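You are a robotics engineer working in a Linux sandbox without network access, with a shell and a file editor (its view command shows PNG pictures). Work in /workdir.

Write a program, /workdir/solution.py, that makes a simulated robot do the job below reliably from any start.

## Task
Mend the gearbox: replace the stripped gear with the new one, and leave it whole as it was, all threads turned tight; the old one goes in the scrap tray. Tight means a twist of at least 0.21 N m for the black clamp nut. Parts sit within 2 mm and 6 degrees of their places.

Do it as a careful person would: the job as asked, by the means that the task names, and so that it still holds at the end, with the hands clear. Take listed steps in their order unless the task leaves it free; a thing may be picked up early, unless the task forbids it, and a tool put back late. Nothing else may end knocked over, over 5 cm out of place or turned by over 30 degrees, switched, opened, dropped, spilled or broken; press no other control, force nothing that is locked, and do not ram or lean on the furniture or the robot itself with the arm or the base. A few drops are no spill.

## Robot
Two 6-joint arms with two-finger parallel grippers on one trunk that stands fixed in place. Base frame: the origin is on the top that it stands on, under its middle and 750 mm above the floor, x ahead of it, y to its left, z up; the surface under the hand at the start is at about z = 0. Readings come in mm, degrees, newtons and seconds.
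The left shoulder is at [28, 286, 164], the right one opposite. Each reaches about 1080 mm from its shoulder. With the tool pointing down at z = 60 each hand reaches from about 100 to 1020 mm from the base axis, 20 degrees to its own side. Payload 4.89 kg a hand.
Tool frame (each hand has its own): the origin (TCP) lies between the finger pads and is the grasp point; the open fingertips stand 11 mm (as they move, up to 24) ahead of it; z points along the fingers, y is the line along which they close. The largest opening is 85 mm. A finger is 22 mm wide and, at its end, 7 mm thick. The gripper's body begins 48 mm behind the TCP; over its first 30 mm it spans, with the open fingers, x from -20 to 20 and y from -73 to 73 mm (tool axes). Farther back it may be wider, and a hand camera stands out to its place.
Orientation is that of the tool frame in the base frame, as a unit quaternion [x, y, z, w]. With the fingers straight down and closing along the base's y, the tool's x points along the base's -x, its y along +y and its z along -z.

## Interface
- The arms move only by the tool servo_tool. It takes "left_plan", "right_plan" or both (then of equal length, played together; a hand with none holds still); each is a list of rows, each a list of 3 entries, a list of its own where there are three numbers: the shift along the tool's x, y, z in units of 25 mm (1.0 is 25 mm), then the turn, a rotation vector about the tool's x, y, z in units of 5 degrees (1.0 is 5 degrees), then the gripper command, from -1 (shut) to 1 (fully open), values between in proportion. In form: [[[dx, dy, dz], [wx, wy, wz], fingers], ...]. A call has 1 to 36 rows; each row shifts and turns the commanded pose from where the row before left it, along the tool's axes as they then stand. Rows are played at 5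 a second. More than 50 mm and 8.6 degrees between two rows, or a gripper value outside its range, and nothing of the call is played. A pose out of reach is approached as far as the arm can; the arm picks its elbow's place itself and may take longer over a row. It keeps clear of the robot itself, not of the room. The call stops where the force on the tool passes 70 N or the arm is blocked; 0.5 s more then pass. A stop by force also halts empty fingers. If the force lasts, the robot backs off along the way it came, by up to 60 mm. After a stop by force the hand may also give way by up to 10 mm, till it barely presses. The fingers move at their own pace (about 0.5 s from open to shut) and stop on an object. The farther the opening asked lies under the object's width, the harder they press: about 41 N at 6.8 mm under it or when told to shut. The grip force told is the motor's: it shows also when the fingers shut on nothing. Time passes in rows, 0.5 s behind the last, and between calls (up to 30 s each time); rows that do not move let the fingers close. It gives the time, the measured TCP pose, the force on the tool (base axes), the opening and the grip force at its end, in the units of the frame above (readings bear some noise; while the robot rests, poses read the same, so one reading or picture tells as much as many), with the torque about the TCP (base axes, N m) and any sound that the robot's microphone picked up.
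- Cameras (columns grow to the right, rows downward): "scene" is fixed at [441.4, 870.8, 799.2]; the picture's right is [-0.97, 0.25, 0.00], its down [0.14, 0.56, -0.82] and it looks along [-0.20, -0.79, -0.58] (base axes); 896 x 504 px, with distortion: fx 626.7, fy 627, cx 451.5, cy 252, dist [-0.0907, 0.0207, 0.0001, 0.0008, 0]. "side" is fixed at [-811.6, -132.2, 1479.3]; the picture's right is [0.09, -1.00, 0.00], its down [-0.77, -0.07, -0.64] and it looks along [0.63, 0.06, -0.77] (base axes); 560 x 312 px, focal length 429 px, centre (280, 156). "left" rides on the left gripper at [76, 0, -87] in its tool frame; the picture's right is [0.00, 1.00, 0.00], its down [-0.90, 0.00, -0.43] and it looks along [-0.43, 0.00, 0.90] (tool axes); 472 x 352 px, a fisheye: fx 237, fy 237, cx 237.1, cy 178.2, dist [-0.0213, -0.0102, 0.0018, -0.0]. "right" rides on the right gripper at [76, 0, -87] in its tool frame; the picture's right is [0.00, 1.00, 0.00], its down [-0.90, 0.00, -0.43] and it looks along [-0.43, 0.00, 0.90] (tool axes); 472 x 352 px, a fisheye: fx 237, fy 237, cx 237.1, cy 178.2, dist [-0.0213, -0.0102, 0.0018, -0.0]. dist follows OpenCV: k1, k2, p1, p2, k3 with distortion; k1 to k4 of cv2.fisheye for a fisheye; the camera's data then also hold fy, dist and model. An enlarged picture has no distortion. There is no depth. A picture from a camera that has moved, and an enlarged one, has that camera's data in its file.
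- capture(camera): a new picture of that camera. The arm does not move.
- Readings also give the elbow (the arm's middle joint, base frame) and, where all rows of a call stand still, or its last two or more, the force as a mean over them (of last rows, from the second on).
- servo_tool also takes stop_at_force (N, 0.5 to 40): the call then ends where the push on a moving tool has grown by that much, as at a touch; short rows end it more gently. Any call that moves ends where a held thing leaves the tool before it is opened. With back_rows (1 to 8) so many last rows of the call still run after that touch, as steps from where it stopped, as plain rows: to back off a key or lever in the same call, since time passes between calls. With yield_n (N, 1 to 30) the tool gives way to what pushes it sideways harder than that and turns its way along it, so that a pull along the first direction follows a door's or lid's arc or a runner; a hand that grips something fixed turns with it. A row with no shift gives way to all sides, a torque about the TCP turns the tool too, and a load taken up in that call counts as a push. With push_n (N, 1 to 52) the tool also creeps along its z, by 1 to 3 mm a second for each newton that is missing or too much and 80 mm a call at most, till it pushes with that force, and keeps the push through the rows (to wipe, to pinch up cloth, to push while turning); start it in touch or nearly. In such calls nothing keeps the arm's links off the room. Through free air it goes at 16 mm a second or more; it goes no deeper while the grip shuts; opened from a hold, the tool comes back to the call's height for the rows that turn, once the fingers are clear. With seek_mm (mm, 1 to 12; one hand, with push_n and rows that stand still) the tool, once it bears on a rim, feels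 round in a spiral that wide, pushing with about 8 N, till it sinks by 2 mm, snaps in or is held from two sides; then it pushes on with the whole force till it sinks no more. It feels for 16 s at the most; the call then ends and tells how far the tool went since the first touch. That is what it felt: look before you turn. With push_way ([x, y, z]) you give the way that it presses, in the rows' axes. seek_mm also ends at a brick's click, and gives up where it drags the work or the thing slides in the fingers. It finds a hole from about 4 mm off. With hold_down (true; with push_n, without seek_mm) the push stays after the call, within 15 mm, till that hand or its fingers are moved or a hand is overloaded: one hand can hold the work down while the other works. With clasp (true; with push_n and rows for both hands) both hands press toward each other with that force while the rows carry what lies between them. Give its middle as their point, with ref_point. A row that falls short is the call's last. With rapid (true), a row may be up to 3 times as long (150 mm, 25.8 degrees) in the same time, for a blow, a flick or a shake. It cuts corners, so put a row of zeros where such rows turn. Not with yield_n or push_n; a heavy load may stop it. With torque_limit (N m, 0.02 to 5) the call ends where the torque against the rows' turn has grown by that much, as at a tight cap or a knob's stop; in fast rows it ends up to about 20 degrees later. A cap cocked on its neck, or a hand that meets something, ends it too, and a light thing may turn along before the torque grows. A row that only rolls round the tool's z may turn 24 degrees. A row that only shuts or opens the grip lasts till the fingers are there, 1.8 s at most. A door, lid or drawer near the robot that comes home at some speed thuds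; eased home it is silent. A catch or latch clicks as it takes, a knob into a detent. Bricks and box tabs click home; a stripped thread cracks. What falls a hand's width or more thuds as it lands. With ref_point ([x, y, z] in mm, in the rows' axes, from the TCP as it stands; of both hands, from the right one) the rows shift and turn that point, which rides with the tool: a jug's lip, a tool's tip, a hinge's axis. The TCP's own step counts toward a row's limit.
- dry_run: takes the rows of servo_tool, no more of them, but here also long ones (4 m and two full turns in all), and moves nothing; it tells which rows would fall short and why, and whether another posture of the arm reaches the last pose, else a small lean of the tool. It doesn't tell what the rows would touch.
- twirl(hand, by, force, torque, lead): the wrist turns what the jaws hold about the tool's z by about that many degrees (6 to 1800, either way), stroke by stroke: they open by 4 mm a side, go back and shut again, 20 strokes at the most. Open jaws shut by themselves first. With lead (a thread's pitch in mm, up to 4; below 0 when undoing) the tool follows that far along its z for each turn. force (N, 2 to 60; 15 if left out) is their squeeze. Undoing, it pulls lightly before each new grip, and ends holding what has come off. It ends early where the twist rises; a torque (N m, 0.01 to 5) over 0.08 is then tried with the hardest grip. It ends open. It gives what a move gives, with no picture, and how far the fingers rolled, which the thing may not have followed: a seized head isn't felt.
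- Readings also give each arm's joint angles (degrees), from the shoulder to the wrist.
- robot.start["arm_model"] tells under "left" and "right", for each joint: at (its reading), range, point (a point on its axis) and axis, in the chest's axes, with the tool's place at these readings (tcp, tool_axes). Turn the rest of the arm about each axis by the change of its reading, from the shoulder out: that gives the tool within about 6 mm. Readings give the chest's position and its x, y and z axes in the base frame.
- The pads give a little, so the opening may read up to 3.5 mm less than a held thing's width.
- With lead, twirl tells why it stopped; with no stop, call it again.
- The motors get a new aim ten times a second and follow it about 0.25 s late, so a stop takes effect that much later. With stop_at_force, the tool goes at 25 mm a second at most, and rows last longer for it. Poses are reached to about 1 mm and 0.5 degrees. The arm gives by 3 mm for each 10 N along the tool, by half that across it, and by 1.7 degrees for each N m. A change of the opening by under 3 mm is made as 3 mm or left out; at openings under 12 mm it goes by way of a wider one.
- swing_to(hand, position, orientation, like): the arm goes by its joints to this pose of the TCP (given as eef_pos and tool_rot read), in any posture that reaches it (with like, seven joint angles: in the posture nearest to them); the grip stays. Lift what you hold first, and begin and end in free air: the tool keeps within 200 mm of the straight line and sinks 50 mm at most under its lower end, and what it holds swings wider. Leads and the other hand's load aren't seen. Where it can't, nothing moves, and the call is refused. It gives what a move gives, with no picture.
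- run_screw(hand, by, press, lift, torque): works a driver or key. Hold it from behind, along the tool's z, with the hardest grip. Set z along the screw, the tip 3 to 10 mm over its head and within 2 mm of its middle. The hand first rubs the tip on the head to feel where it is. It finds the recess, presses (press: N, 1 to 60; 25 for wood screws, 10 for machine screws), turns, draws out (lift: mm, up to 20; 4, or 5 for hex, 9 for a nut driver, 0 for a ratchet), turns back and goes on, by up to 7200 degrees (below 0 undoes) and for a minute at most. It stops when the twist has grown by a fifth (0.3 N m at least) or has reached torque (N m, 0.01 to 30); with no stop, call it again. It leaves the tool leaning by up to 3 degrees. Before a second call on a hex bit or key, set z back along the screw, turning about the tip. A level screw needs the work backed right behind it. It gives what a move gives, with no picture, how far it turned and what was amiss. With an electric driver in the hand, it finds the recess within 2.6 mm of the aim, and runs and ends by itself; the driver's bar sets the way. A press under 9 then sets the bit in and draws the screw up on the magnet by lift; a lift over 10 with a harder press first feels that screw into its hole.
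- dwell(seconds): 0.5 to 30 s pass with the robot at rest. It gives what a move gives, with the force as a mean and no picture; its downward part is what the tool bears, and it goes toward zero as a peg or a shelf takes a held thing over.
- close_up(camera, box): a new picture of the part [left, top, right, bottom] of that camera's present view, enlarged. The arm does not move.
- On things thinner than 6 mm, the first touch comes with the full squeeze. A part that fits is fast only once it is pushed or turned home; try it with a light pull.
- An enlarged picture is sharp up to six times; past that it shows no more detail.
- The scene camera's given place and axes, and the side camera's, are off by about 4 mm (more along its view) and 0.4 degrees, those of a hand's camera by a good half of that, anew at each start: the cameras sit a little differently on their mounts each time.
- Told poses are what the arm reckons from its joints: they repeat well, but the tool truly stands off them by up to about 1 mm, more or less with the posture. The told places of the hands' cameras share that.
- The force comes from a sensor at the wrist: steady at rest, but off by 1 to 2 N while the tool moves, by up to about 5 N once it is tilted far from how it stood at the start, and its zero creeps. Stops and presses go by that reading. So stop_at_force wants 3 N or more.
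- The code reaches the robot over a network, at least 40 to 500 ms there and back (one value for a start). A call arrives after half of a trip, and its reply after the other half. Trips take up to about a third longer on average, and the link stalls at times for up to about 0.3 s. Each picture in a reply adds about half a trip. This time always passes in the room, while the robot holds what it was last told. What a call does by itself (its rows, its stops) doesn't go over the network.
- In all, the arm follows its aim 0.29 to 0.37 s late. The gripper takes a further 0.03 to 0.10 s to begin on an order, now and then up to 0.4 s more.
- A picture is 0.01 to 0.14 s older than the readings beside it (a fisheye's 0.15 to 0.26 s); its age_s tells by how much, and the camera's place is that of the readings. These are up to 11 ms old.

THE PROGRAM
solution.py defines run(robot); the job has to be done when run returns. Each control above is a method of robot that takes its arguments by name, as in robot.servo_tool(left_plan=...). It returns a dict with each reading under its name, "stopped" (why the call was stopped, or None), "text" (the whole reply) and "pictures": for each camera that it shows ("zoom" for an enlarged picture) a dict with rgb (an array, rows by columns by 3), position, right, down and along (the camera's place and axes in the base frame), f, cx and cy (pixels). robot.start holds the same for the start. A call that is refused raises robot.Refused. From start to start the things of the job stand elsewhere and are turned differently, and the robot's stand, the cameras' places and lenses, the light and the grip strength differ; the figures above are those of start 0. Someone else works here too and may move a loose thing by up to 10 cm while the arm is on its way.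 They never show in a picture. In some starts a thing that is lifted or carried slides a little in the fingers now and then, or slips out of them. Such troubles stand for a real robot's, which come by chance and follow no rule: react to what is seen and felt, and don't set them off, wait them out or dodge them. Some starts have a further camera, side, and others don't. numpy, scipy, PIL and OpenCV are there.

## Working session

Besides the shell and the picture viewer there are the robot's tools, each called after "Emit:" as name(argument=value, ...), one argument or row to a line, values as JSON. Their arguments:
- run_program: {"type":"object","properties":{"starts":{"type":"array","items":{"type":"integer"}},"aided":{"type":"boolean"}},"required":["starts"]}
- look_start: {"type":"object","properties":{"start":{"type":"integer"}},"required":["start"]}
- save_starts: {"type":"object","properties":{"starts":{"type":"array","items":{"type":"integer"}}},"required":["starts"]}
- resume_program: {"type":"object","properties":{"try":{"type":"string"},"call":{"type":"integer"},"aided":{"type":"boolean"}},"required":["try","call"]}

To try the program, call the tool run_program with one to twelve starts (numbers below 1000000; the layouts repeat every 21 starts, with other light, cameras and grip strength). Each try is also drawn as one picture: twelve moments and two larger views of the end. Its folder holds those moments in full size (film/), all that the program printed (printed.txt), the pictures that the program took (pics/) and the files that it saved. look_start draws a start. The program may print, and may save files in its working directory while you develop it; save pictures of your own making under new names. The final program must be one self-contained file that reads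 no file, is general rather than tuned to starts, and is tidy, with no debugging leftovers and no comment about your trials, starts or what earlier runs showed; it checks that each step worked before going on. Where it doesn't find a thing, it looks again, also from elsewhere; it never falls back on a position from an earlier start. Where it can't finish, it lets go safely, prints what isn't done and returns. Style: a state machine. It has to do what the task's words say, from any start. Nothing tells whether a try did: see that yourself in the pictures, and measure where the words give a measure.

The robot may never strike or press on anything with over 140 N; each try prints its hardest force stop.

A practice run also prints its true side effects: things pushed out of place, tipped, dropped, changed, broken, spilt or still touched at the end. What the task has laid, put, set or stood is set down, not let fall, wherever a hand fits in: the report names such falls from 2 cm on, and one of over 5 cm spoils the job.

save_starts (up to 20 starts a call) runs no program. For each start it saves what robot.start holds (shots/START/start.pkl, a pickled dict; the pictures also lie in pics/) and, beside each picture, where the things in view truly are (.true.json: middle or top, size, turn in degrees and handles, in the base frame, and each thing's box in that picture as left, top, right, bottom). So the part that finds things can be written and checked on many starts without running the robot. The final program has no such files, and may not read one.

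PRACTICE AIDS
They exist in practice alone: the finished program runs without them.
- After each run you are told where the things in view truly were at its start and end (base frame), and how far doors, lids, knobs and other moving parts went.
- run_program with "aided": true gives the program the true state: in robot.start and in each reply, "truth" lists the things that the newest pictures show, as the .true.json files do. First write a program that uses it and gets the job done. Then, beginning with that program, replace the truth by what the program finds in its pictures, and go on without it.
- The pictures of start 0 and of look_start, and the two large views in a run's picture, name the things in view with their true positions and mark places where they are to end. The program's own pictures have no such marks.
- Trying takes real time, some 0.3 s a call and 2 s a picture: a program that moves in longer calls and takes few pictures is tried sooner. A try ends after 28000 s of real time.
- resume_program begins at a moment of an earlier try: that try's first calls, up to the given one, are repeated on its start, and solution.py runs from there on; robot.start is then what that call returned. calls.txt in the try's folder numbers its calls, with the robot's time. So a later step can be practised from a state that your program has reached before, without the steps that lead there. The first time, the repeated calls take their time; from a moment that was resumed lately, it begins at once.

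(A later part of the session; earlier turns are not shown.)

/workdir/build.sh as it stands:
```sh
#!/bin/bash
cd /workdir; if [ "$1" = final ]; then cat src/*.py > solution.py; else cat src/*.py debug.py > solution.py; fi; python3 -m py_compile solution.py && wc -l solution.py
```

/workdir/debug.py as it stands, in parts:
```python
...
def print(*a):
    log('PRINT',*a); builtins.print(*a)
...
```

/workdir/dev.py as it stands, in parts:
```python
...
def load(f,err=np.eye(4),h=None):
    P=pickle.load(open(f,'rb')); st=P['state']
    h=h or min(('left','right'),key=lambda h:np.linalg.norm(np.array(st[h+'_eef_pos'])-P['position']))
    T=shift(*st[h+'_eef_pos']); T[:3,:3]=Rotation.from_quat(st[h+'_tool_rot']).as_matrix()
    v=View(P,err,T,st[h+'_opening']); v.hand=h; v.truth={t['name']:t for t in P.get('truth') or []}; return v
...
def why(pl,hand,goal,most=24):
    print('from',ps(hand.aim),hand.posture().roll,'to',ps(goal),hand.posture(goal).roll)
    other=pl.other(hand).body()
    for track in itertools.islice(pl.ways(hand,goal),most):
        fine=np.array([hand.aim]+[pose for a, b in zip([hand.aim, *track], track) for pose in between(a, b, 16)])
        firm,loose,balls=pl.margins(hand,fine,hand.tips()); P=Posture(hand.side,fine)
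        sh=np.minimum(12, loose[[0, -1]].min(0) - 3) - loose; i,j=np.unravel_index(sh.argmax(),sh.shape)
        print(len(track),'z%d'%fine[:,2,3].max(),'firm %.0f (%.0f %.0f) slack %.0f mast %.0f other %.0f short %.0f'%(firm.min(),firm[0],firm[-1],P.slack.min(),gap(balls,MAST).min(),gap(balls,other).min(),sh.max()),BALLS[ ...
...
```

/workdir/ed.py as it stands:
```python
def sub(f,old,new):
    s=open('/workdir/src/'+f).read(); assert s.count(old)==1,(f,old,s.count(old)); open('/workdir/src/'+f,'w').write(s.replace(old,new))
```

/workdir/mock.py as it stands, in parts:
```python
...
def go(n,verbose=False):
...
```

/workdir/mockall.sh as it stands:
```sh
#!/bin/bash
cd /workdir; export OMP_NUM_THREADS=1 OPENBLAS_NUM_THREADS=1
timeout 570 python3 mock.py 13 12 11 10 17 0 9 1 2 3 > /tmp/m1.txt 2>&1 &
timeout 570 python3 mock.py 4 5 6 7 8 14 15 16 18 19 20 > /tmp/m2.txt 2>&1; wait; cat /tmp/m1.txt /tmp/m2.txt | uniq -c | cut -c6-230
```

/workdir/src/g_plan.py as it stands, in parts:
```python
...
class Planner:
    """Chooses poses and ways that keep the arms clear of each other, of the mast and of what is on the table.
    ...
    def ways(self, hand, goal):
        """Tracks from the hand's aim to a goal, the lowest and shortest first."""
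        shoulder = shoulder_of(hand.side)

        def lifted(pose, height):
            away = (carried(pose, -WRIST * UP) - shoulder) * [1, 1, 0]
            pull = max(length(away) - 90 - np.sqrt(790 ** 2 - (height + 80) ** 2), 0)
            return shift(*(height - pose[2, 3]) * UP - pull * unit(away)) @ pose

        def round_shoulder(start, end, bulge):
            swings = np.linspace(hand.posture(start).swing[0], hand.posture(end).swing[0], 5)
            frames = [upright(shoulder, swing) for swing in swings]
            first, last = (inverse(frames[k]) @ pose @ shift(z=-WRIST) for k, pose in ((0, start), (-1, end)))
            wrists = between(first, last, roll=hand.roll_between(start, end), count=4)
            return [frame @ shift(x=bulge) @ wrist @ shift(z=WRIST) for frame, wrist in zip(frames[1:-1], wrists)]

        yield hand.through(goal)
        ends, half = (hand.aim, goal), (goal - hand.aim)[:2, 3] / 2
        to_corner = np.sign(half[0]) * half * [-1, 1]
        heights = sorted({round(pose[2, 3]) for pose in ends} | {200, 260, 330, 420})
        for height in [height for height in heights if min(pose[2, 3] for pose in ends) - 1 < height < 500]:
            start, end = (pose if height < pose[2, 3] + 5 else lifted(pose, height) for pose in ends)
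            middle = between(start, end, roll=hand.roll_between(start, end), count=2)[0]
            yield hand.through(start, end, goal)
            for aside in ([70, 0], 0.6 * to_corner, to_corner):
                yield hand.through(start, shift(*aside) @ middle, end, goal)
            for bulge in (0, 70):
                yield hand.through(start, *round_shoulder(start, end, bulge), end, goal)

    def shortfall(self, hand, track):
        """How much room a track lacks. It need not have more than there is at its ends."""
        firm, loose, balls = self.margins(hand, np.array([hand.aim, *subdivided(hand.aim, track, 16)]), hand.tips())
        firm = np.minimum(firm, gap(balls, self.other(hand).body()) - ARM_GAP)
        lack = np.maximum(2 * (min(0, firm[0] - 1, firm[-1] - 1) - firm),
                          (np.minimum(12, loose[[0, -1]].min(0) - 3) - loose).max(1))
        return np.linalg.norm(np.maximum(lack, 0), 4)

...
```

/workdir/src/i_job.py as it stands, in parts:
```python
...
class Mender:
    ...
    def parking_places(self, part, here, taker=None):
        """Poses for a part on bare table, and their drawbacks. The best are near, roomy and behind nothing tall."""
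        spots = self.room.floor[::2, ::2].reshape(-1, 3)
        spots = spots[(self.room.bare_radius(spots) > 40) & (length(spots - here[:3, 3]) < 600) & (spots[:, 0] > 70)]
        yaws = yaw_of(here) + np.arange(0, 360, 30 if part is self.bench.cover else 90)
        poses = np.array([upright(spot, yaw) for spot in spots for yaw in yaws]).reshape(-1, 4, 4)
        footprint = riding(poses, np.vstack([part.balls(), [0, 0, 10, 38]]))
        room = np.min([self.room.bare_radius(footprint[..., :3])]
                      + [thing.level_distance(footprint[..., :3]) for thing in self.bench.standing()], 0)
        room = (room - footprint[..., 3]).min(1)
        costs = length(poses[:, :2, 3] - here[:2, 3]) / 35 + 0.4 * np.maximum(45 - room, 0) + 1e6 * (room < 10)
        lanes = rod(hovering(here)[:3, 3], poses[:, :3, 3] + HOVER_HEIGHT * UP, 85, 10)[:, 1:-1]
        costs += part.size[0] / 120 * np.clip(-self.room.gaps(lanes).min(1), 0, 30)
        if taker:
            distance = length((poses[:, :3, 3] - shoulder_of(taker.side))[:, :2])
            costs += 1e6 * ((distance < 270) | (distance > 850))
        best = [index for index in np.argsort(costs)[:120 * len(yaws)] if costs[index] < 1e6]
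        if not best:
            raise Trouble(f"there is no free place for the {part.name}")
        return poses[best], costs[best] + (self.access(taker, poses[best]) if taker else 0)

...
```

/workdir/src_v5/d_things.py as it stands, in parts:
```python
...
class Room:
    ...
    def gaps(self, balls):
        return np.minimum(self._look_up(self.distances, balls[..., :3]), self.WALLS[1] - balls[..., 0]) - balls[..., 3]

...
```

```bash
cd /workdir && python3 - <<'E'
from ed import sub
sub('i_job.py','part.size[0] / 120 * np.clip(-self.room.gaps(lanes).min(1), 0, 30)','part.size[0] / 200 * np.clip(-self.room.gaps(lanes).min(1), 0, 50)')
sub('g_plan.py','([70, 0], 0.6 * to_corner, to_corner)','([70, 0], [-70, 0], 0.6 * to_corner, to_corner)')
E
cat > t38.py <<'E'
from mock import *
_g=Planner.free_way
def fw(self,hand,goal):
    t=_g(self,hand,goal)
    if hand.load and hand.load.name=='cover' and t and max(p[2,3] for p in t)>300:
        print('track z',max(p[2,3] for p in t),'short',self.shortfall(hand,t)); why(self,hand,goal,40); sys.exit()
    return t
Planner.free_way=fw
go(int(sys.argv[1]))
E
OMP_NUM_THREADS=1 python3 t38.py 1
```

```text
track z 330.0 short 0.0
from (184.97 27.24 152.00) yaw -26.00 tilt 180.00 [-96.38] to (390.00 -320.00 152.00) yaw -176.00 tilt 180.00 [-10.01]
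19 z152 firm -10 (46 48) slack 170 mast 80 other 113 short 23 load [378. -98. 133.] swing 58..-6 worst@21
19 z152 firm -10 (46 48) slack 170 mast 80 other 113 short 23 load [378. -98. 133.] swing 58..-6 worst@21
21 z152 firm 37 (46 48) slack 180 mast 80 other 113 short 69 load [431. -84. 133.] swing 58..-6 worst@41
21 z152 firm -62 (46 48) slack 140 mast 80 other 113 short -3 el [-127. -374.  549.] swing 58..-6 worst@28
21 z152 firm -142 (46 48) slack 72 mast 80 other 113 short -3 el [ -10. -398.  588.] swing 58..-6 worst@11
21 z152 firm -199 (46 48) slack -5 mast 79 other 113 short 51 el [-315. -290.  316.] swing 58..-6 worst@-11
23 z152 firm 45 (46 48) slack 180 mast 80 other 113 short 70 load [434. -86. 133.] swing 58..-6 worst@16
23 z152 firm 46 (46 48) slack 180 mast 80 other 113 short 100 load [451.  -4. 133.] swing 58..-6 worst@58
25 z200 firm -31 (46 48) slack 170 mast 80 other 111 short 28 kn [ 316. -106.  262.] swing 58..-6 worst@21
27 z200 firm 15 (46 48) slack 180 mast 80 other 111 short 52 load [ 453. -115.  181.] swing 58..-6 worst@8
27 z200 firm -79 (46 48) slack 140 mast 80 other 111 short 5 load [309. -63. 181.] swing 58..-6 worst@25
27 z200 firm -149 (46 48) slack 72 mast 80 other 111 short 2 load [304. -58. 181.] swing 58..-6 worst@11
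27 z200 firm -195 (46 48) slack -5 mast 80 other 111 short 33 el [-308. -292.  334.] swing 58..-6 worst@5
29 z200 firm 22 (46 48) slack 180 mast 80 other 111 short 52 load [ 442. -102.  181.] swing 58..-6 worst@16
29 z200 firm 25 (46 48) slack 180 mast 80 other 111 short 89 load [453.  15. 181.] swing 58..-6 worst@-6
27 z260 firm -44 (46 48) slack 170 mast 80 other 111 short 30 load [349. -52. 241.] swing 58..-6 worst@21
29 z260 firm -1 (46 48) slack 180 mast 80 other 111 short 52 load [ 453. -115.  241.] swing 58..-6 worst@8
29 z260 firm -89 (46 48) slack 140 mast 80 other 111 short 11 load [307. -47. 241.] swing 58..-6 worst@25
29 z260 firm -149 (46 48) slack 72 mast 80 other 111 short 6 load [300. -37. 241.] swing 58..-6 worst@11
29 z260 firm -187 (46 48) slack -5 mast 80 other 111 short 21 load [ 145. -329.  241.] swing 58..-6 worst@5
31 z260 firm 5 (46 48) slack 180 mast 80 other 111 short 50 load [ 442. -102.  241.] swing 58..-6 worst@16
31 z260 firm 11 (46 48) slack 180 mast 80 other 111 short 66 load [441.  31. 241.] swing 58..-6 worst@-6
29 z330 firm -47 (46 48) slack 170 mast 80 other 111 short -3 el [  -1. -385.  589.] swing 58..-6 worst@21
31 z330 firm -5 (46 48) slack 180 mast 80 other 111 short -3 el [ -69. -399.  574.] swing 58..-6 worst@9
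31 z330 firm -88 (46 48) slack 140 mast 80 other 111 short -3 el [-140. -481.  540.] swing 58..-6 worst@28
31 z330 firm -139 (46 48) slack 72 mast 80 other 111 short -3 el [-168. -479.  524.] swing 58..-6 worst@11
31 z330 firm -172 (46 48) slack -5 mast 80 other 111 short -3 el [-277. -352.  423.] swing 58..-6 worst@5
33 z330 firm -0 (46 48) slack 180 mast 80 other 111 short -3 el [  -1. -385.  589.] swing 58..-6 worst@16
33 z330 firm 7 (46 48) slack 180 mast 80 other 111 short -3 el [ -68. -356.  570.] swing 58..-6 worst@-6
33 z420 firm -34 (46 48) slack 170 mast 80 other 111 short -3 el [ -22. -489.  575.] swing 58..-6 worst@23
35 z420 firm 5 (46 48) slack 180 mast 80 other 111 short -3 el [ -21. -417.  587.] swing 58..-6 worst@37
35 z420 firm -73 (46 48) slack 140 mast 80 other 111 short -3 el [-148. -441.  541.] swing 58..-6 worst@28
35 z420 firm -116 (46 48) slack 72 mast 80 other 111 short -3 el [ -21. -417.  587.] swing 58..-6 worst@11
35 z420 firm -145 (46 48) slack -5 mast 80 other 111 short -3 el [ -21. -417.  587.] swing 58..-6 worst@10
37 z420 firm 7 (46 48) slack 180 mast 80 other 111 short -3 el [ -79. -430.  566.] swing 58..-6 worst@-6
37 z420 firm 7 (46 48) slack 180 mast 80 other 111 short -3 el [ -21. -417.  587.] swing 58..-6 worst@-6
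```

```bash
cd /workdir && ./mockall.sh | cut -c1-60,100-220 | awk '{print $2,$3,$4,$NF}' | tr '\n' ';'; ./build.sh
```

```text
13 OK t477 H123;12 OK t577 H121;11 OK t554 H123;10 OK t489 H123;17 OK t392 H165;0 OK t476 H123;9 OK t466 H123;1 OK t439 H483;2 OK t412 H123;3 OK t456 H123;4 OK t464 H123;5 OK t424 H123;6 OK t468 H123;7 OK t436 H123;8 OK t462 H123;14 OK t441 H123;15 OK t463 H299;16 OK t423 H123;18 OK t471 H123;19 OK t430 H123;20 OK t446 H301;2155 solution.py
```

Emit:
run_program(
  starts=[430,431,432,433,437,420,429,421,435,440,427,423],
  aided=true,
)

```text
start 430: the program ran to its end; ended at 755 s after 364 calls; force stops 0; side effects: none; picture: runs/032_start430/film.png
truly, at the start (base frame, mm): gearbox case middle [208.0, -298.0, 45.0], turned -54.0 degrees; brass pinion middle [174.0, -253.0, 59.0], turned -54.0 degrees; new gear middle [233.0, -20.0, 14.0], turned -93.0 degrees; orange output gear middle [227.0, -324.0, 82.0], turned -54.0 degrees; clear gearbox cover middle [208.0, -298.0, 84.0], turned -54.0 degrees; black clamp nut middle [198.0, -285.0, 93.0], turned -54.0 degrees; stripped gear middle [198.0, -285.0, 64.0], turned -54.0 degrees; gears scrap top [198.0, -607.0, 4.0], turned -110.0 degrees; gearbox leaflet middle [482.0, -312.0, 133.0], turned -72.0 degrees; spares tray middle [237.0, -21.0, 21.0], turned -93.0 degrees; scrap tray middle [198.0, -607.0, 26.0], turned -110.0 degrees; blue t-shirt middle [310.0, 272.0, 28.0], its own corners (two of the hem, then the upper outer ends) [[252.0, 220.0, 2.0], [289.0, 308.0, 1.0], [369.0, 208.0, 1.0], [327.0, 225.0, 37.0]], the middle of its top edge [335.0, 235.0, 29.0], 22% lying open
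truly, at the end (base frame, mm): gearbox case middle [207.0, -297.0, 45.0], turned -54.0 degrees; brass pinion middle [174.0, -252.0, 59.0], turned -54.0 degrees; new gear middle [198.0, -284.0, 64.0], turned -54.0 degrees; orange output gear middle [226.0, -322.0, 82.0], turned -143.0 degrees; clear gearbox cover middle [207.0, -297.0, 84.0], turned -53.0 degrees; black clamp nut middle [197.0, -284.0, 93.0], turned -165.0 degrees; stripped gear middle [199.0, -615.0, 14.0], turned 130.0 degrees; gears scrap top [198.0, -607.0, 4.0], turned -110.0 degrees
The gearbox is mended; its nut was turned to 0.35 N m.

start 431: the program ran to its end; ended at 852 s after 493 calls; force stops 0; side effects: none; picture: runs/032_start431/film.png
truly, at the start (base frame, mm): gearbox case middle [119.0, -156.0, 45.0], turned -19.0 degrees; brass pinion middle [66.0, -138.0, 59.0], turned -19.0 degrees; new gear middle [201.0, 186.0, 14.0], turned -99.0 degrees; orange output gear middle [149.0, -167.0, 82.0], turned -19.0 degrees; clear gearbox cover middle [119.0, -156.0, 84.0], turned -19.0 degrees; black clamp nut middle [104.0, -151.0, 93.0], turned -19.0 degrees; stripped gear middle [104.0, -151.0, 64.0], turned -19.0 degrees; gears scrap top [198.0, -381.0, 4.0], turned -94.0 degrees; gearbox leaflet middle [427.0, -112.0, 133.0], turned -86.0 degrees; green plug middle [376.0, -596.0, 11.0], turned -180.0 degrees; green plug middle [332.0, -596.0, 11.0], turned 180.0 degrees; red plug middle [294.0, -598.0, 10.0], turned -180.0 degrees; spares tray middle [205.0, 185.0, 21.0], turned -99.0 degrees; green lead middle [354.0, -698.0, 7.0]; red plug middle [250.0, -598.0, 10.0], turned -180.0 degrees; red lead middle [272.0, -699.0, 7.0]
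truly, at the end (base frame, mm): gearbox case middle [118.0, -153.0, 45.0], turned -20.0 degrees; brass pinion middle [65.0, -134.0, 59.0], turned -20.0 degrees; new gear middle [103.0, -147.0, 64.0], turned 70.0 degrees; orange output gear middle [148.0, -164.0, 82.0], turned -20.0 degrees; clear gearbox cover middle [118.0, -153.0, 84.0], turned -20.0 degrees; black clamp nut middle [103.0, -147.0, 93.0], turned -100.0 degrees; stripped gear middle [204.0, -361.0, 14.0], turned 25.0 degrees; gears scrap top [198.0, -381.0, 4.0], turned -94.0 degrees
set_down: the right arm cannot make way
set_down: the right arm cannot make way
take: the new gear is not where it was expected
The gearbox is mended; its nut was turned to 0.37 N m.

start 432: the program ran to its end; ended at 725 s after 462 calls; force stops 0; side effects: none; picture: runs/032_start432/film.png
truly, at the start (base frame, mm): gearbox case middle [214.0, 451.0, 45.0], turned 97.0 degrees; brass pinion middle [221.0, 395.0, 59.0], turned 97.0 degrees; new gear middle [93.0, 162.0, 14.0], turned 84.0 degrees; orange output gear middle [210.0, 482.0, 82.0], turned 97.0 degrees; clear gearbox cover middle [214.0, 451.0, 84.0], turned 97.0 degrees; black clamp nut middle [216.0, 435.0, 93.0], turned 97.0 degrees; stripped gear middle [216.0, 435.0, 64.0], turned 97.0 degrees; gears scrap top [88.0, 740.0, 4.0], turned 112.0 degrees
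truly, at the end (base frame, mm): gearbox case middle [214.0, 448.0, 45.0], turned 97.0 degrees; brass pinion middle [221.0, 393.0, 59.0], turned 97.0 degrees; new gear middle [216.0, 432.0, 64.0], turned 7.0 degrees; orange output gear middle [210.0, 480.0, 82.0], turned 97.0 degrees; clear gearbox cover middle [214.0, 448.0, 84.0], turned 97.0 degrees; black clamp nut middle [216.0, 432.0, 93.0], turned 159.0 degrees; stripped gear middle [105.0, 726.0, 14.0], turned -127.0 degrees; gears scrap top [88.0, 740.0, 4.0], turned 112.0 degrees
The gearbox is mended; its nut was turned to 0.34 N m.

start 433: the program ran to its end; ended at 724 s after 362 calls; force stops 0; side effects: none; picture: runs/032_start433/film.png
truly, at the start (base frame, mm): gearbox case middle [246.0, -289.0, 45.0], turned -97.0 degrees; brass pinion middle [253.0, -233.0, 59.0], turned -97.0 degrees; new gear middle [214.0, -92.0, 14.0], turned -86.0 degrees; orange output gear middle [242.0, -321.0, 82.0], turned -97.0 degrees; clear gearbox cover middle [246.0, -289.0, 84.0], turned -97.0 degrees; black clamp nut middle [248.0, -273.0, 93.0], turned -97.0 degrees; stripped gear middle [248.0, -273.0, 64.0], turned -97.0 degrees; gears scrap top [231.0, -629.0, 4.0], turned -113.0 degrees; gearbox leaflet middle [470.0, -330.0, 133.0], turned -97.0 degrees; scrap tray middle [231.0, -629.0, 26.0], turned -113.0 degrees
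truly, at the end (base frame, mm): gearbox case middle [246.0, -287.0, 45.0], turned -97.0 degrees; brass pinion middle [253.0, -232.0, 59.0], turned -97.0 degrees; new gear middle [248.0, -271.0, 64.0], turned -97.0 degrees; orange output gear middle [242.0, -319.0, 82.0], turned -7.0 degrees; clear gearbox cover middle [246.0, -288.0, 84.0], turned -97.0 degrees; black clamp nut middle [248.0, -271.0, 93.0], turned -102.0 degrees; stripped gear middle [234.0, -657.0, 14.0], turned 126.0 degrees; gears scrap top [231.0, -629.0, 4.0], turned -113.0 degrees
The gearbox is mended; its nut was turned to 0.33 N m.

start 437: the program ran to its end; ended at 525 s after 308 calls; force stops 0; side effects: gears leaflet is still touched; picture: runs/032_start437/film.png
truly, at the start (base frame, mm): gearbox case middle [475.0, 190.0, 45.0], turned 79.0 degrees; brass pinion middle [465.0, 135.0, 59.0], turned 79.0 degrees; new gear middle [388.0, -149.0, 14.0], turned 88.0 degrees; orange output gear middle [481.0, 221.0, 82.0], turned 79.0 degrees; clear gearbox cover middle [475.0, 190.0, 84.0], turned 79.0 degrees; black clamp nut middle [472.0, 174.0, 93.0], turned 79.0 degrees; stripped gear middle [472.0, 174.0, 64.0], turned 79.0 degrees; gears scrap top [393.0, 407.0, 4.0], turned 62.0 degrees; scrap tray middle [393.0, 407.0, 26.0], turned 62.0 degrees; spares tray middle [384.0, -148.0, 21.0], turned 88.0 degrees; gearbox leaflet middle [181.0, 19.0, 133.0], turned 87.0 degrees; red plug middle [306.0, 648.0, 10.0], turned 0.0 degrees; red plug middle [350.0, 648.0, 10.0], turned 0.0 degrees; green plug middle [268.0, 647.0, 11.0], turned 0.0 degrees; blue plug middle [388.0, 649.0, 9.0], turned 0.0 degrees
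truly, at the end (base frame, mm): gearbox case middle [474.0, 190.0, 45.0], turned 79.0 degrees; brass pinion middle [464.0, 135.0, 59.0], turned 79.0 degrees; new gear middle [471.0, 175.0, 64.0], turned 79.0 degrees; orange output gear middle [480.0, 222.0, 82.0], turned 169.0 degrees; clear gearbox cover middle [474.0, 191.0, 84.0], turned 79.0 degrees; black clamp nut middle [471.0, 174.0, 93.0], turned 34.0 degrees; stripped gear middle [395.0, 386.0, 14.0], turned 121.0 degrees; gears scrap top [393.0, 407.0, 4.0], turned 62.0 degrees
The gearbox is mended; its nut was turned to 0.37 N m.

start 420: the program ran to its end; ended at 794 s after 410 calls; force stops 0; side effects: none; picture: runs/032_start420/film.png
truly, at the start (base frame, mm): gearbox case middle [142.0, -8.0, 45.0], turned -72.0 degrees; brass pinion middle [125.0, 45.0, 59.0], turned -72.0 degrees; new gear middle [238.0, 250.0, 14.0], turned -83.0 degrees; orange output gear middle [152.0, -38.0, 82.0], turned -72.0 degrees; clear gearbox cover middle [142.0, -8.0, 84.0], turned -72.0 degrees; black clamp nut middle [137.0, 7.0, 93.0], turned -72.0 degrees; stripped gear middle [137.0, 7.0, 64.0], turned -72.0 degrees; gears scrap top [212.0, -373.0, 4.0], turned -73.0 degrees; gearbox leaflet middle [468.0, -90.0, 133.0], turned -99.0 degrees; scrap tray middle [212.0, -373.0, 26.0], turned -73.0 degrees; green plug middle [376.0, -597.0, 11.0], turned -180.0 degrees; green plug middle [332.0, -597.0, 11.0], turned 180.0 degrees; red plug middle [294.0, -598.0, 10.0], turned 180.0 degrees; spares tray middle [242.0, 251.0, 21.0], turned -83.0 degrees
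truly, at the end (base frame, mm): gearbox case middle [141.0, -10.0, 45.0], turned -71.0 degrees; brass pinion middle [123.0, 43.0, 59.0], turned -71.0 degrees; new gear middle [136.0, 5.0, 64.0], turned -71.0 degrees; orange output gear middle [152.0, -41.0, 82.0], turned -71.0 degrees; clear gearbox cover middle [141.0, -11.0, 84.0], turned -71.0 degrees; black clamp nut middle [136.0, 5.0, 93.0], turned -9.0 degrees; stripped gear middle [214.0, -352.0, 14.0], turned -132.0 degrees; gears scrap top [212.0, -373.0, 4.0], turned -73.0 degrees
take: the cover is not where it was expected
The gearbox is mended; its nut was turned to 0.35 N m.

start 429: the program ran to its end; ended at 682 s after 379 calls; force stops 0; side effects: none; picture: runs/032_start429/film.png
truly, at the start (base frame, mm): gearbox case middle [138.0, -3.0, 45.0], turned -90.0 degrees; new gear middle [205.0, 193.0, 14.0], turned -80.0 degrees; orange output gear middle [138.0, -35.0, 82.0], turned -90.0 degrees; clear gearbox cover middle [138.0, -3.0, 84.0], turned -90.0 degrees; black clamp nut middle [138.0, 13.0, 93.0], turned -90.0 degrees; stripped gear middle [138.0, 13.0, 64.0], turned -90.0 degrees; gears scrap top [230.0, -293.0, 4.0], turned -77.0 degrees; gearbox leaflet middle [484.0, -29.0, 133.0], turned -71.0 degrees; green plug middle [376.0, -546.0, 11.0], turned -180.0 degrees; green plug middle [332.0, -546.0, 11.0], turned 180.0 degrees
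truly, at the end (base frame, mm): gearbox case middle [135.0, -5.0, 45.0], turned -89.0 degrees; brass pinion middle [134.0, 50.0, 59.0], turned -89.0 degrees; new gear middle [135.0, 11.0, 64.0], turned -89.0 degrees; orange output gear middle [136.0, -37.0, 82.0], turned -89.0 degrees; clear gearbox cover middle [136.0, -5.0, 84.0], turned -91.0 degrees; black clamp nut middle [135.0, 11.0, 93.0], turned -127.0 degrees; stripped gear middle [229.0, -295.0, 14.0], turned -18.0 degrees; gears scrap top [230.0, -293.0, 4.0], turned -77.0 degrees
The gearbox is mended; its nut was turned to 0.33 N m.

start 421: the program ran to its end; ended at 580 s after 315 calls; force stops 0; side effects: none; picture: runs/032_start421/film.png
truly, at the start (base frame, mm): gearbox case middle [199.0, 56.0, 45.0], turned -116.0 degrees; brass pinion middle [224.0, 106.0, 59.0], turned -116.0 degrees; new gear middle [206.0, 311.0, 14.0], turned -89.0 degrees; orange output gear middle [185.0, 27.0, 82.0], turned -116.0 degrees; clear gearbox cover middle [199.0, 56.0, 84.0], turned -116.0 degrees; black clamp nut middle [206.0, 70.0, 93.0], turned -116.0 degrees; stripped gear middle [206.0, 70.0, 64.0], turned -116.0 degrees; gears scrap top [230.0, -295.0, 4.0], turned -64.0 degrees; gearbox leaflet middle [435.0, 66.0, 133.0], turned -91.0 degrees
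truly, at the end (base frame, mm): gearbox case middle [198.0, 55.0, 45.0], turned -116.0 degrees; brass pinion middle [223.0, 105.0, 59.0], turned -115.0 degrees; new gear middle [205.0, 69.0, 64.0], turned -117.0 degrees; orange output gear middle [184.0, 26.0, 82.0], turned -26.0 degrees; clear gearbox cover middle [198.0, 54.0, 84.0], turned -117.0 degrees; black clamp nut middle [206.0, 69.0, 93.0], turned -69.0 degrees; stripped gear middle [234.0, -302.0, 14.0], turned 116.0 degrees; gears scrap top [230.0, -295.0, 4.0], turned -64.0 degrees
The gearbox is mended; its nut was turned to 0.34 N m.

start 435: the program ran to its end; ended at 685 s after 395 calls; force stops 0; side effects: none; picture: runs/032_start435/film.png
truly, at the start (base frame, mm): gearbox case middle [153.0, -49.0, 45.0], turned -60.0 degrees; brass pinion middle [124.0, -1.0, 59.0], turned -60.0 degrees; new gear middle [201.0, 214.0, 14.0], turned -76.0 degrees; orange output gear middle [169.0, -77.0, 82.0], turned -60.0 degrees; clear gearbox cover middle [153.0, -49.0, 84.0], turned -60.0 degrees; black clamp nut middle [145.0, -36.0, 93.0], turned -60.0 degrees; stripped gear middle [145.0, -36.0, 64.0], turned -60.0 degrees; gears scrap top [236.0, -285.0, 4.0], turned -69.0 degrees; gearbox leaflet middle [414.0, 90.0, 133.0], turned -91.0 degrees; green plug middle [376.0, -547.0, 11.0], turned -180.0 degrees; scrap tray middle [236.0, -285.0, 26.0], turned -69.0 degrees; green plug middle [332.0, -547.0, 11.0], turned 180.0 degrees; red plug middle [294.0, -548.0, 10.0], turned 180.0 degrees; spares tray middle [205.0, 215.0, 21.0], turned -76.0 degrees
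truly, at the end (base frame, mm): gearbox case middle [146.0, -53.0, 45.0], turned -55.0 degrees; brass pinion middle [114.0, -7.0, 59.0], turned -55.0 degrees; new gear middle [137.0, -40.0, 64.0], turned 35.0 degrees; orange output gear middle [164.0, -79.0, 82.0], turned -55.0 degrees; clear gearbox cover middle [146.0, -53.0, 84.0], turned -55.0 degrees; black clamp nut middle [137.0, -40.0, 93.0], turned 70.0 degrees; stripped gear middle [238.0, -287.0, 14.0], turned -68.0 degrees; gears scrap top [236.0, -285.0, 4.0], turned -69.0 degrees
take: the output gear is not where it was expected
The gearbox is mended; its nut was turned to 0.41 N m.

start 440: the program ran to its end; ended at 681 s after 328 calls; force stops 0; side effects: none; picture: runs/032_start440/film.png
truly, at the start (base frame, mm): gearbox case middle [251.0, 20.0, 45.0], turned -98.0 degrees; brass pinion middle [258.0, 76.0, 59.0], turned -98.0 degrees; new gear middle [214.0, 240.0, 14.0], turned -70.0 degrees; orange output gear middle [246.0, -11.0, 82.0], turned -98.0 degrees; clear gearbox cover middle [251.0, 20.0, 84.0], turned -98.0 degrees; black clamp nut middle [253.0, 36.0, 93.0], turned -98.0 degrees; stripped gear middle [253.0, 36.0, 64.0], turned -98.0 degrees; gears scrap top [208.0, -291.0, 4.0], turned -73.0 degrees; gearbox leaflet middle [437.0, 66.0, 133.0], turned -87.0 degrees; spares tray middle [218.0, 242.0, 21.0], turned -70.0 degrees
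truly, at the end (base frame, mm): gearbox case middle [250.0, 20.0, 45.0], turned -98.0 degrees; brass pinion middle [257.0, 75.0, 59.0], turned -98.0 degrees; new gear middle [252.0, 36.0, 64.0], turned -97.0 degrees; orange output gear middle [245.0, -12.0, 82.0], turned -98.0 degrees; clear gearbox cover middle [250.0, 19.0, 84.0], turned -98.0 degrees; black clamp nut middle [252.0, 36.0, 93.0], turned 38.0 degrees; stripped gear middle [205.0, -291.0, 14.0], turned 47.0 degrees; gears scrap top [208.0, -291.0, 4.0], turned -73.0 degrees
The gearbox is mended; its nut was turned to 0.31 N m.

start 427: the program ran to its end; ended at 670 s after 339 calls; force stops 0; side effects: none; picture: runs/032_start427/film.png
truly, at the start (base frame, mm): gearbox case middle [188.0, -148.0, 45.0], turned -47.0 degrees; brass pinion middle [149.0, -107.0, 59.0], turned -47.0 degrees; new gear middle [216.0, 191.0, 14.0], turned -106.0 degrees; orange output gear middle [210.0, -171.0, 82.0], turned -47.0 degrees; clear gearbox cover middle [188.0, -148.0, 84.0], turned -47.0 degrees; black clamp nut middle [177.0, -136.0, 93.0], turned -47.0 degrees; stripped gear middle [177.0, -136.0, 64.0], turned -47.0 degrees; gears scrap top [211.0, -351.0, 4.0], turned -78.0 degrees; gearbox leaflet middle [470.0, -79.0, 133.0], turned -104.0 degrees; green plug middle [376.0, -596.0, 11.0], turned -180.0 degrees; green plug middle [332.0, -596.0, 11.0], turned 180.0 degrees; green lead middle [354.0, -698.0, 7.0]; red plug middle [294.0, -598.0, 10.0], turned -180.0 degrees; red plug middle [250.0, -598.0, 10.0], turned -180.0 degrees; red lead middle [272.0, -699.0, 7.0]; blue plug middle [212.0, -598.0, 9.0], turned -180.0 degrees
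truly, at the end (base frame, mm): gearbox case middle [187.0, -147.0, 45.0], turned -47.0 degrees; brass pinion middle [149.0, -106.0, 59.0], turned -47.0 degrees; new gear middle [176.0, -136.0, 64.0], turned -137.0 degrees; orange output gear middle [209.0, -170.0, 82.0], turned -47.0 degrees; clear gearbox cover middle [187.0, -148.0, 84.0], turned -47.0 degrees; black clamp nut middle [176.0, -135.0, 93.0], turned 97.0 degrees; stripped gear middle [214.0, -336.0, 14.0], turned -18.0 degrees; gears scrap top [211.0, -351.0, 4.0], turned -78.0 degrees
The gearbox is mended; its nut was turned to 0.30 N m.

start 423: the program ran to its end; ended at 723 s after 362 calls; force stops 0; side effects: none; picture: runs/032_start423/film.png
truly, at the start (base frame, mm): gearbox case middle [153.0, -75.0, 45.0], turned -86.0 degrees; brass pinion middle [149.0, -19.0, 59.0], turned -86.0 degrees; new gear middle [205.0, 223.0, 14.0], turned -124.0 degrees; orange output gear middle [156.0, -107.0, 82.0], turned -86.0 degrees; clear gearbox cover middle [153.0, -75.0, 84.0], turned -86.0 degrees; black clamp nut middle [152.0, -59.0, 93.0], turned -86.0 degrees; stripped gear middle [152.0, -59.0, 64.0], turned -86.0 degrees; gears scrap top [198.0, -375.0, 4.0], turned -96.0 degrees; gearbox leaflet middle [468.0, -100.0, 133.0], turned -77.0 degrees; green plug middle [376.0, -646.0, 11.0], turned -180.0 degrees; green plug middle [332.0, -646.0, 11.0], turned 180.0 degrees; scrap tray middle [198.0, -375.0, 26.0], turned -96.0 degrees; red plug middle [294.0, -648.0, 10.0], turned -180.0 degrees; red plug middle [250.0, -648.0, 10.0], turned -180.0 degrees; blue plug middle [212.0, -648.0, 9.0], turned -180.0 degrees; green lead middle [354.0, -748.0,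 7.0]
truly, at the end (base frame, mm): gearbox case middle [153.0, -73.0, 45.0], turned -85.0 degrees; brass pinion middle [148.0, -17.0, 59.0], turned -85.0 degrees; new gear middle [152.0, -57.0, 64.0], turned -85.0 degrees; orange output gear middle [155.0, -105.0, 82.0], turned -75.0 degrees; clear gearbox cover middle [152.0, -74.0, 84.0], turned -85.0 degrees; black clamp nut middle [151.0, -57.0, 93.0], turned -33.0 degrees; stripped gear middle [208.0, -363.0, 14.0], turned -97.0 degrees; gears scrap top [198.0, -375.0, 4.0], turned -96.0 degrees
The gearbox is mended; its nut was turned to 0.40 N m.
```

View /workdir/runs/032_start437/film.png

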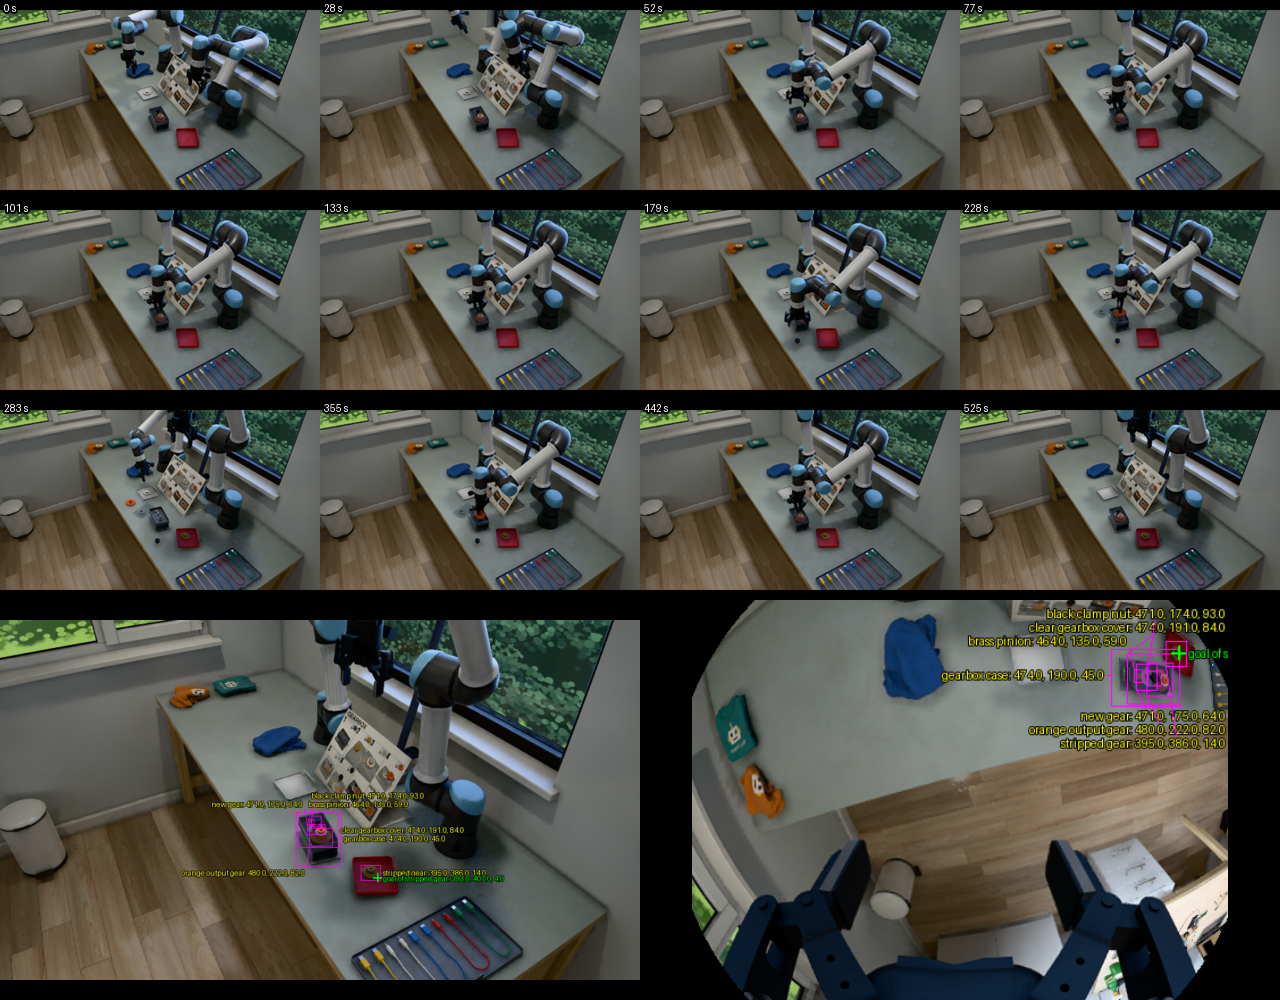

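```bash
cd /workdir; cat st.sh; cat debug.py | head -90; tail -25 runs/032_start437/log.txt | cut -c1-260; ls runs | awk -F_start '{ if ($2%21==17) print $0}'
```

```text
#!/bin/bash
# st.sh run_start from to : log lines between call numbers
f=$(ls -d /workdir/runs/${1/_/_start})/log.txt
awk -F/ -v a=$2 -v b=$3 '$1+0>=a && $1+0<=b' $f | sed 's/   */ /g; s/stop_at_force/saf/' | sed "s#head pan.*\]##" | cut -c1-${4:-230}


# ======================= development wrapper
import builtins, pickle, time as _time, os as _os, traceback as _tb
_T={'t':0.0,'n':0,'pic':0,'truth':{}, 'cpu':_time.process_time()}
def log(*a):
    with open('log.txt','a') as f: builtins.print('%d/%.0f'%(_T['n'],_T['t']),*a,file=f)
def print(*a):
    log('PRINT',*a); builtins.print(*a)
def _f(v,n=1): return '('+' '.join('%.*f'%(n,x) for x in v)+')'
def _ps(T): return '%s y%.1f t%.1f'%(_f(T[:3,3]),yaw_of(T),tilt_of(T))
class _Robot:
    def __init__(s,r): s._r=r; s.start=r.start; s.Refused=r.Refused
    def __getattr__(s,name):
        f=getattr(s._r,name)
        def g(**k):
            o=f(**k); _T['n']+=1; _T['t']=o.get('time') or _T['t']
            if name=='servo_tool':
                h='left' if 'left_plan' in k else 'right'
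                log('   ',h[0],len(k[h+'_plan']),{a:b for a,b in k.items() if 'plan' not in a and a!='push_way'} or '',_f(o[h+'_eef_pos']),'q%.0f'%o[h+'_joint angles'][6],'F',_f(o[h+'_wrist_force']),'T%.2f'%o[h+'_wrist_torque'][2],'op',o[h+'_opening'],o[h+'_finger_force'],
                    *[l.replace("the force on the tool changed by as much as was asked; the commanded pose now lies on the row's line, as far along as the tool got",'touch')[:260] for l in o['text'].split('\n') if not l.startswith(('time','left_','right_','chest','right joints','left joints'))])
            if name=='dry_run' and 'fall short' in o['text']: log('    DRY',o['text'][:200])
            if o.get('truth'): _T['truth']={t['name']:t for t in o['truth']}
            return o
        return g
_N={'gearbox':'gearbox case','pinion':'brass pinion','output gear':'orange output gear','cover':'clear gearbox cover','clamp nut':'black clamp nut'}
def _err(th,pose=None):
    t=_T['truth'].get(_N.get(th.name,th.name)); pose=th.pose if pose is None else pose
    if not t or pose is None: return ''
    return 'err %s y%.0f truetilt %s'%(_f(carried(pose,[th.middle,0,th.size[2]/2])-t['centre']),wrap(yaw_of(pose)-t['yaw'],th.period or 1e-3),t['tilt'])
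def _wrap(cls,name,after=None,before=None):
    f=getattr(cls,name)
    def g(*a,**k):
        if before: before(*a,**k)
        r=f(*a,**k)
        if after: after(r,*a,**k)
        return r
    g.__name__=name; setattr(cls,name,g)
def _saveview(v,hand,*a):
    _T['pic']+=1; v.id=_T['pic']
    pickle.dump(dict(data=v.data,err=hand.mount_error,tool=v.tool,opening=v.opening,truth=_T['truth'],hand=hand.name,load=hand.load and hand.load.name,hold=hand.hold,
        things={t.name:(t.pose,getattr(t,'place',None)) for t in [_T['m'].bench.case,_T['m'].bench.scrap,_T['m'].bench.spares]+_T['m'].bench.parts},state=_T.get('state'),part=_T['m'].part and _T['m'].part.name),open('v%03d.pkl'%v.id,'wb'))
_wrap(Hand,'look',_saveview); _wrap(Hand,'look_at',_saveview)
_locate=locate
def locate(view,outline,guess,*a,**k):
    r=_locate(view,outline,guess,*a,**k)
    if not _T.get('quiet'): log('      loc v%s n%d share %.2f'%(getattr(view,'id','?'),len(outline),r[0]),_ps(r[1]),'d',_f(r[1][:3,3]-guess[:3,3]),'%.1f'%wrap(yaw_of(r[1])-yaw_of(guess)))
    return r
_wrap(Eyes,'sight',lambda r,s,h,p,*a,**k:log('  sight',p.name,r,_ps(p.pose),_err(p)))
_wrap(Eyes,'sight_case',lambda r,s,h,*a,**k:log('  sight_case',r,_ps(s.bench.case.pose),_err(s.bench.case)))
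_wrap(Eyes,'sight_load',lambda r,s,h:log('  sight_load','%.1f'%r,'hold',_f(h.hold[:3,3]),_ps(h.tool@h.hold),_err(h.load,h.tool@h.hold)))
_wrap(Eyes,'find',lambda r,s,t,*a,**k:log('  find',t.name,r,t.pose is not None and _ps(t.pose),_err(t)))
_wrap(Eyes,'calibrate',lambda r,s,h,t:log('  calibrate',h.name,r,_f(h.mount_error[:3,3],2),_f(turn_of(h.mount_error),2),_err(t)))
_wrap(Hand,'settle',lambda r,h,g,*a:log('    settle',_f(h.tool[:3,3]-g[:3,3],2),_f(turn_of(inverse(g)@h.tool),2)))
_wrap(Mender,'sink',lambda r,m:log('  sink height %.1f'%m.height()))
def _quiet(*a): _T['quiet']=True
def _sightings(r,s,p,*a): _T['quiet']=False; log('  sightings',p.name,'v%d'%_T['pic'],*['| %.2f %s %s'%(x,_ps(q),_err(p,q)) for x,q in r[:2]])
_wrap(Eyes,'sightings',_sightings,_quiet)
_wrap(Bench,'sort_in',lambda r,b,p:log('  sort_in',p.name,p.place,_ps(p.pose),_err(p)))
_wrap(Mender,'plan',lambda r,m,h:log('  plan',m.hand.name,'lean',m.grasp.lean,'w',m.grasp.width,_ps(r),'taker',m.taker and m.taker.name))
def _enter(n):
    def f(s,*a):
        _T['state']=n; log('STATE',n,s.part and s.part.name,s.goal,s.hand and s.hand.name,'cpu%.0f'%(_time.process_time()-_T['cpu']))
    return f
for _n in STATES if 'STATES' in globals() else 'survey identify approach take unscrew lift hand_over set_down release aim seat catch_thread tighten run_down recover withdraw search'.split():
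    if hasattr(Mender,_n): _wrap(Mender,_n,before=_enter(_n))
def run(robot):
    try:
        m=_T['m']=Mender(_Robot(robot)); m.run()
    except Exception: log(_tb.format_exc()); raise
    log('END')
296/511     l 1  (471.9 174.5 118.5) q29 F (-0.9 -0.5 0.0) T0.17 op 29.4 35.4
297/512     l 1  (471.9 174.4 118.4) q25 F (-1.2 0.5 0.8) T0.22 op 29.4 34.8
298/513     l 1  (471.9 174.3 118.4) q21 F (-0.1 -1.0 -0.1) T0.27 op 29.4 34.9
299/514     l 1  (471.9 174.3 118.4) q17 F (-1.1 -1.3 -0.5) T0.15 op 29.4 34.5
300/514     l 1  (471.9 174.2 118.4) q13 F (-0.5 0.6 -0.2) T0.36 op 29.4 34.8
301/515     l 1  (471.9 174.1 118.4) q9 F (-0.7 -0.2 0.5) T0.46 op 30.1 35.1
301/515 STATE release clamp nut case left cpu69
302/516     l 1  (471.9 174.1 118.4) q8 F (-0.7 -0.3 0.0) T0.00 op 42.5 0.0
303/518     l 3  (471.5 174.3 152.3) q8 F (-0.8 -0.1 -0.4) T-0.02 op 42.5 0.1
304/520     l 1  (471.5 174.2 152.3) q8 F (-0.9 -0.1 -0.3) T-0.02 op 85.2 0.0
305/520       loc v56 n693 share 0.52 (473.5 190.6 0.0) y79.3 t0.0 d (-0.3 0.1 0.0) -0.2
305/520       loc v56 n1518 share 0.72 (473.5 190.5 0.0) y79.4 t0.0 d (-0.0 -0.1 0.0) 0.0
305/520       loc v56 n96 share 0.70 (463.2 135.5 54.2) y79.5 t0.0 d (0.0 0.0 0.0) 0.0
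305/520       loc v56 n96 share 0.70 (463.2 135.5 54.2) y79.5 t0.0 d (0.0 0.0 0.0) 0.1
305/520       loc v56 n354 share 0.72 (470.5 175.0 54.3) y79.4 t0.0 d (0.0 0.1 0.0) -0.0
305/520       loc v56 n354 share 0.72 (470.5 175.0 54.3) y79.4 t0.0 d (0.0 0.1 0.0) -0.0
305/520       loc v56 n375 share 0.79 (479.4 221.9 65.0) y169.6 t0.0 d (-0.0 -0.1 0.0) 0.0
305/520       loc v56 n375 share 0.79 (479.4 221.9 65.0) y169.6 t0.0 d (-0.0 -0.1 0.0) 0.0
305/520   sight_case None (473.5 190.5 0.0) y79.4 t0.0 err (-0.5 0.5 -7.0) y0 truetilt 0
306/520       loc v57 n153 share 0.62 (470.5 174.6 80.0) y49.4 t0.0 d (0.0 -0.2 0.0) 0.0
306/520   sight clamp nut None (470.5 174.6 80.0) y49.4 t0.0 err (-0.5 0.6 0.0) y0 truetilt 0
306/520 STATE withdraw clamp nut case left cpu70
308/525     l 14  (483.4 393.8 650.8) q0 F (-0.5 -0.7 -0.1) T-0.02 op 85.2 0.0
308/525 PRINT The gearbox is mended; its nut was turned to 0.37 N m.
308/525 END
007_start17
008_start17
011_start38
016_start17
022_start80
024_start101
025_start122
029_start311
031_start353
032_start437
```

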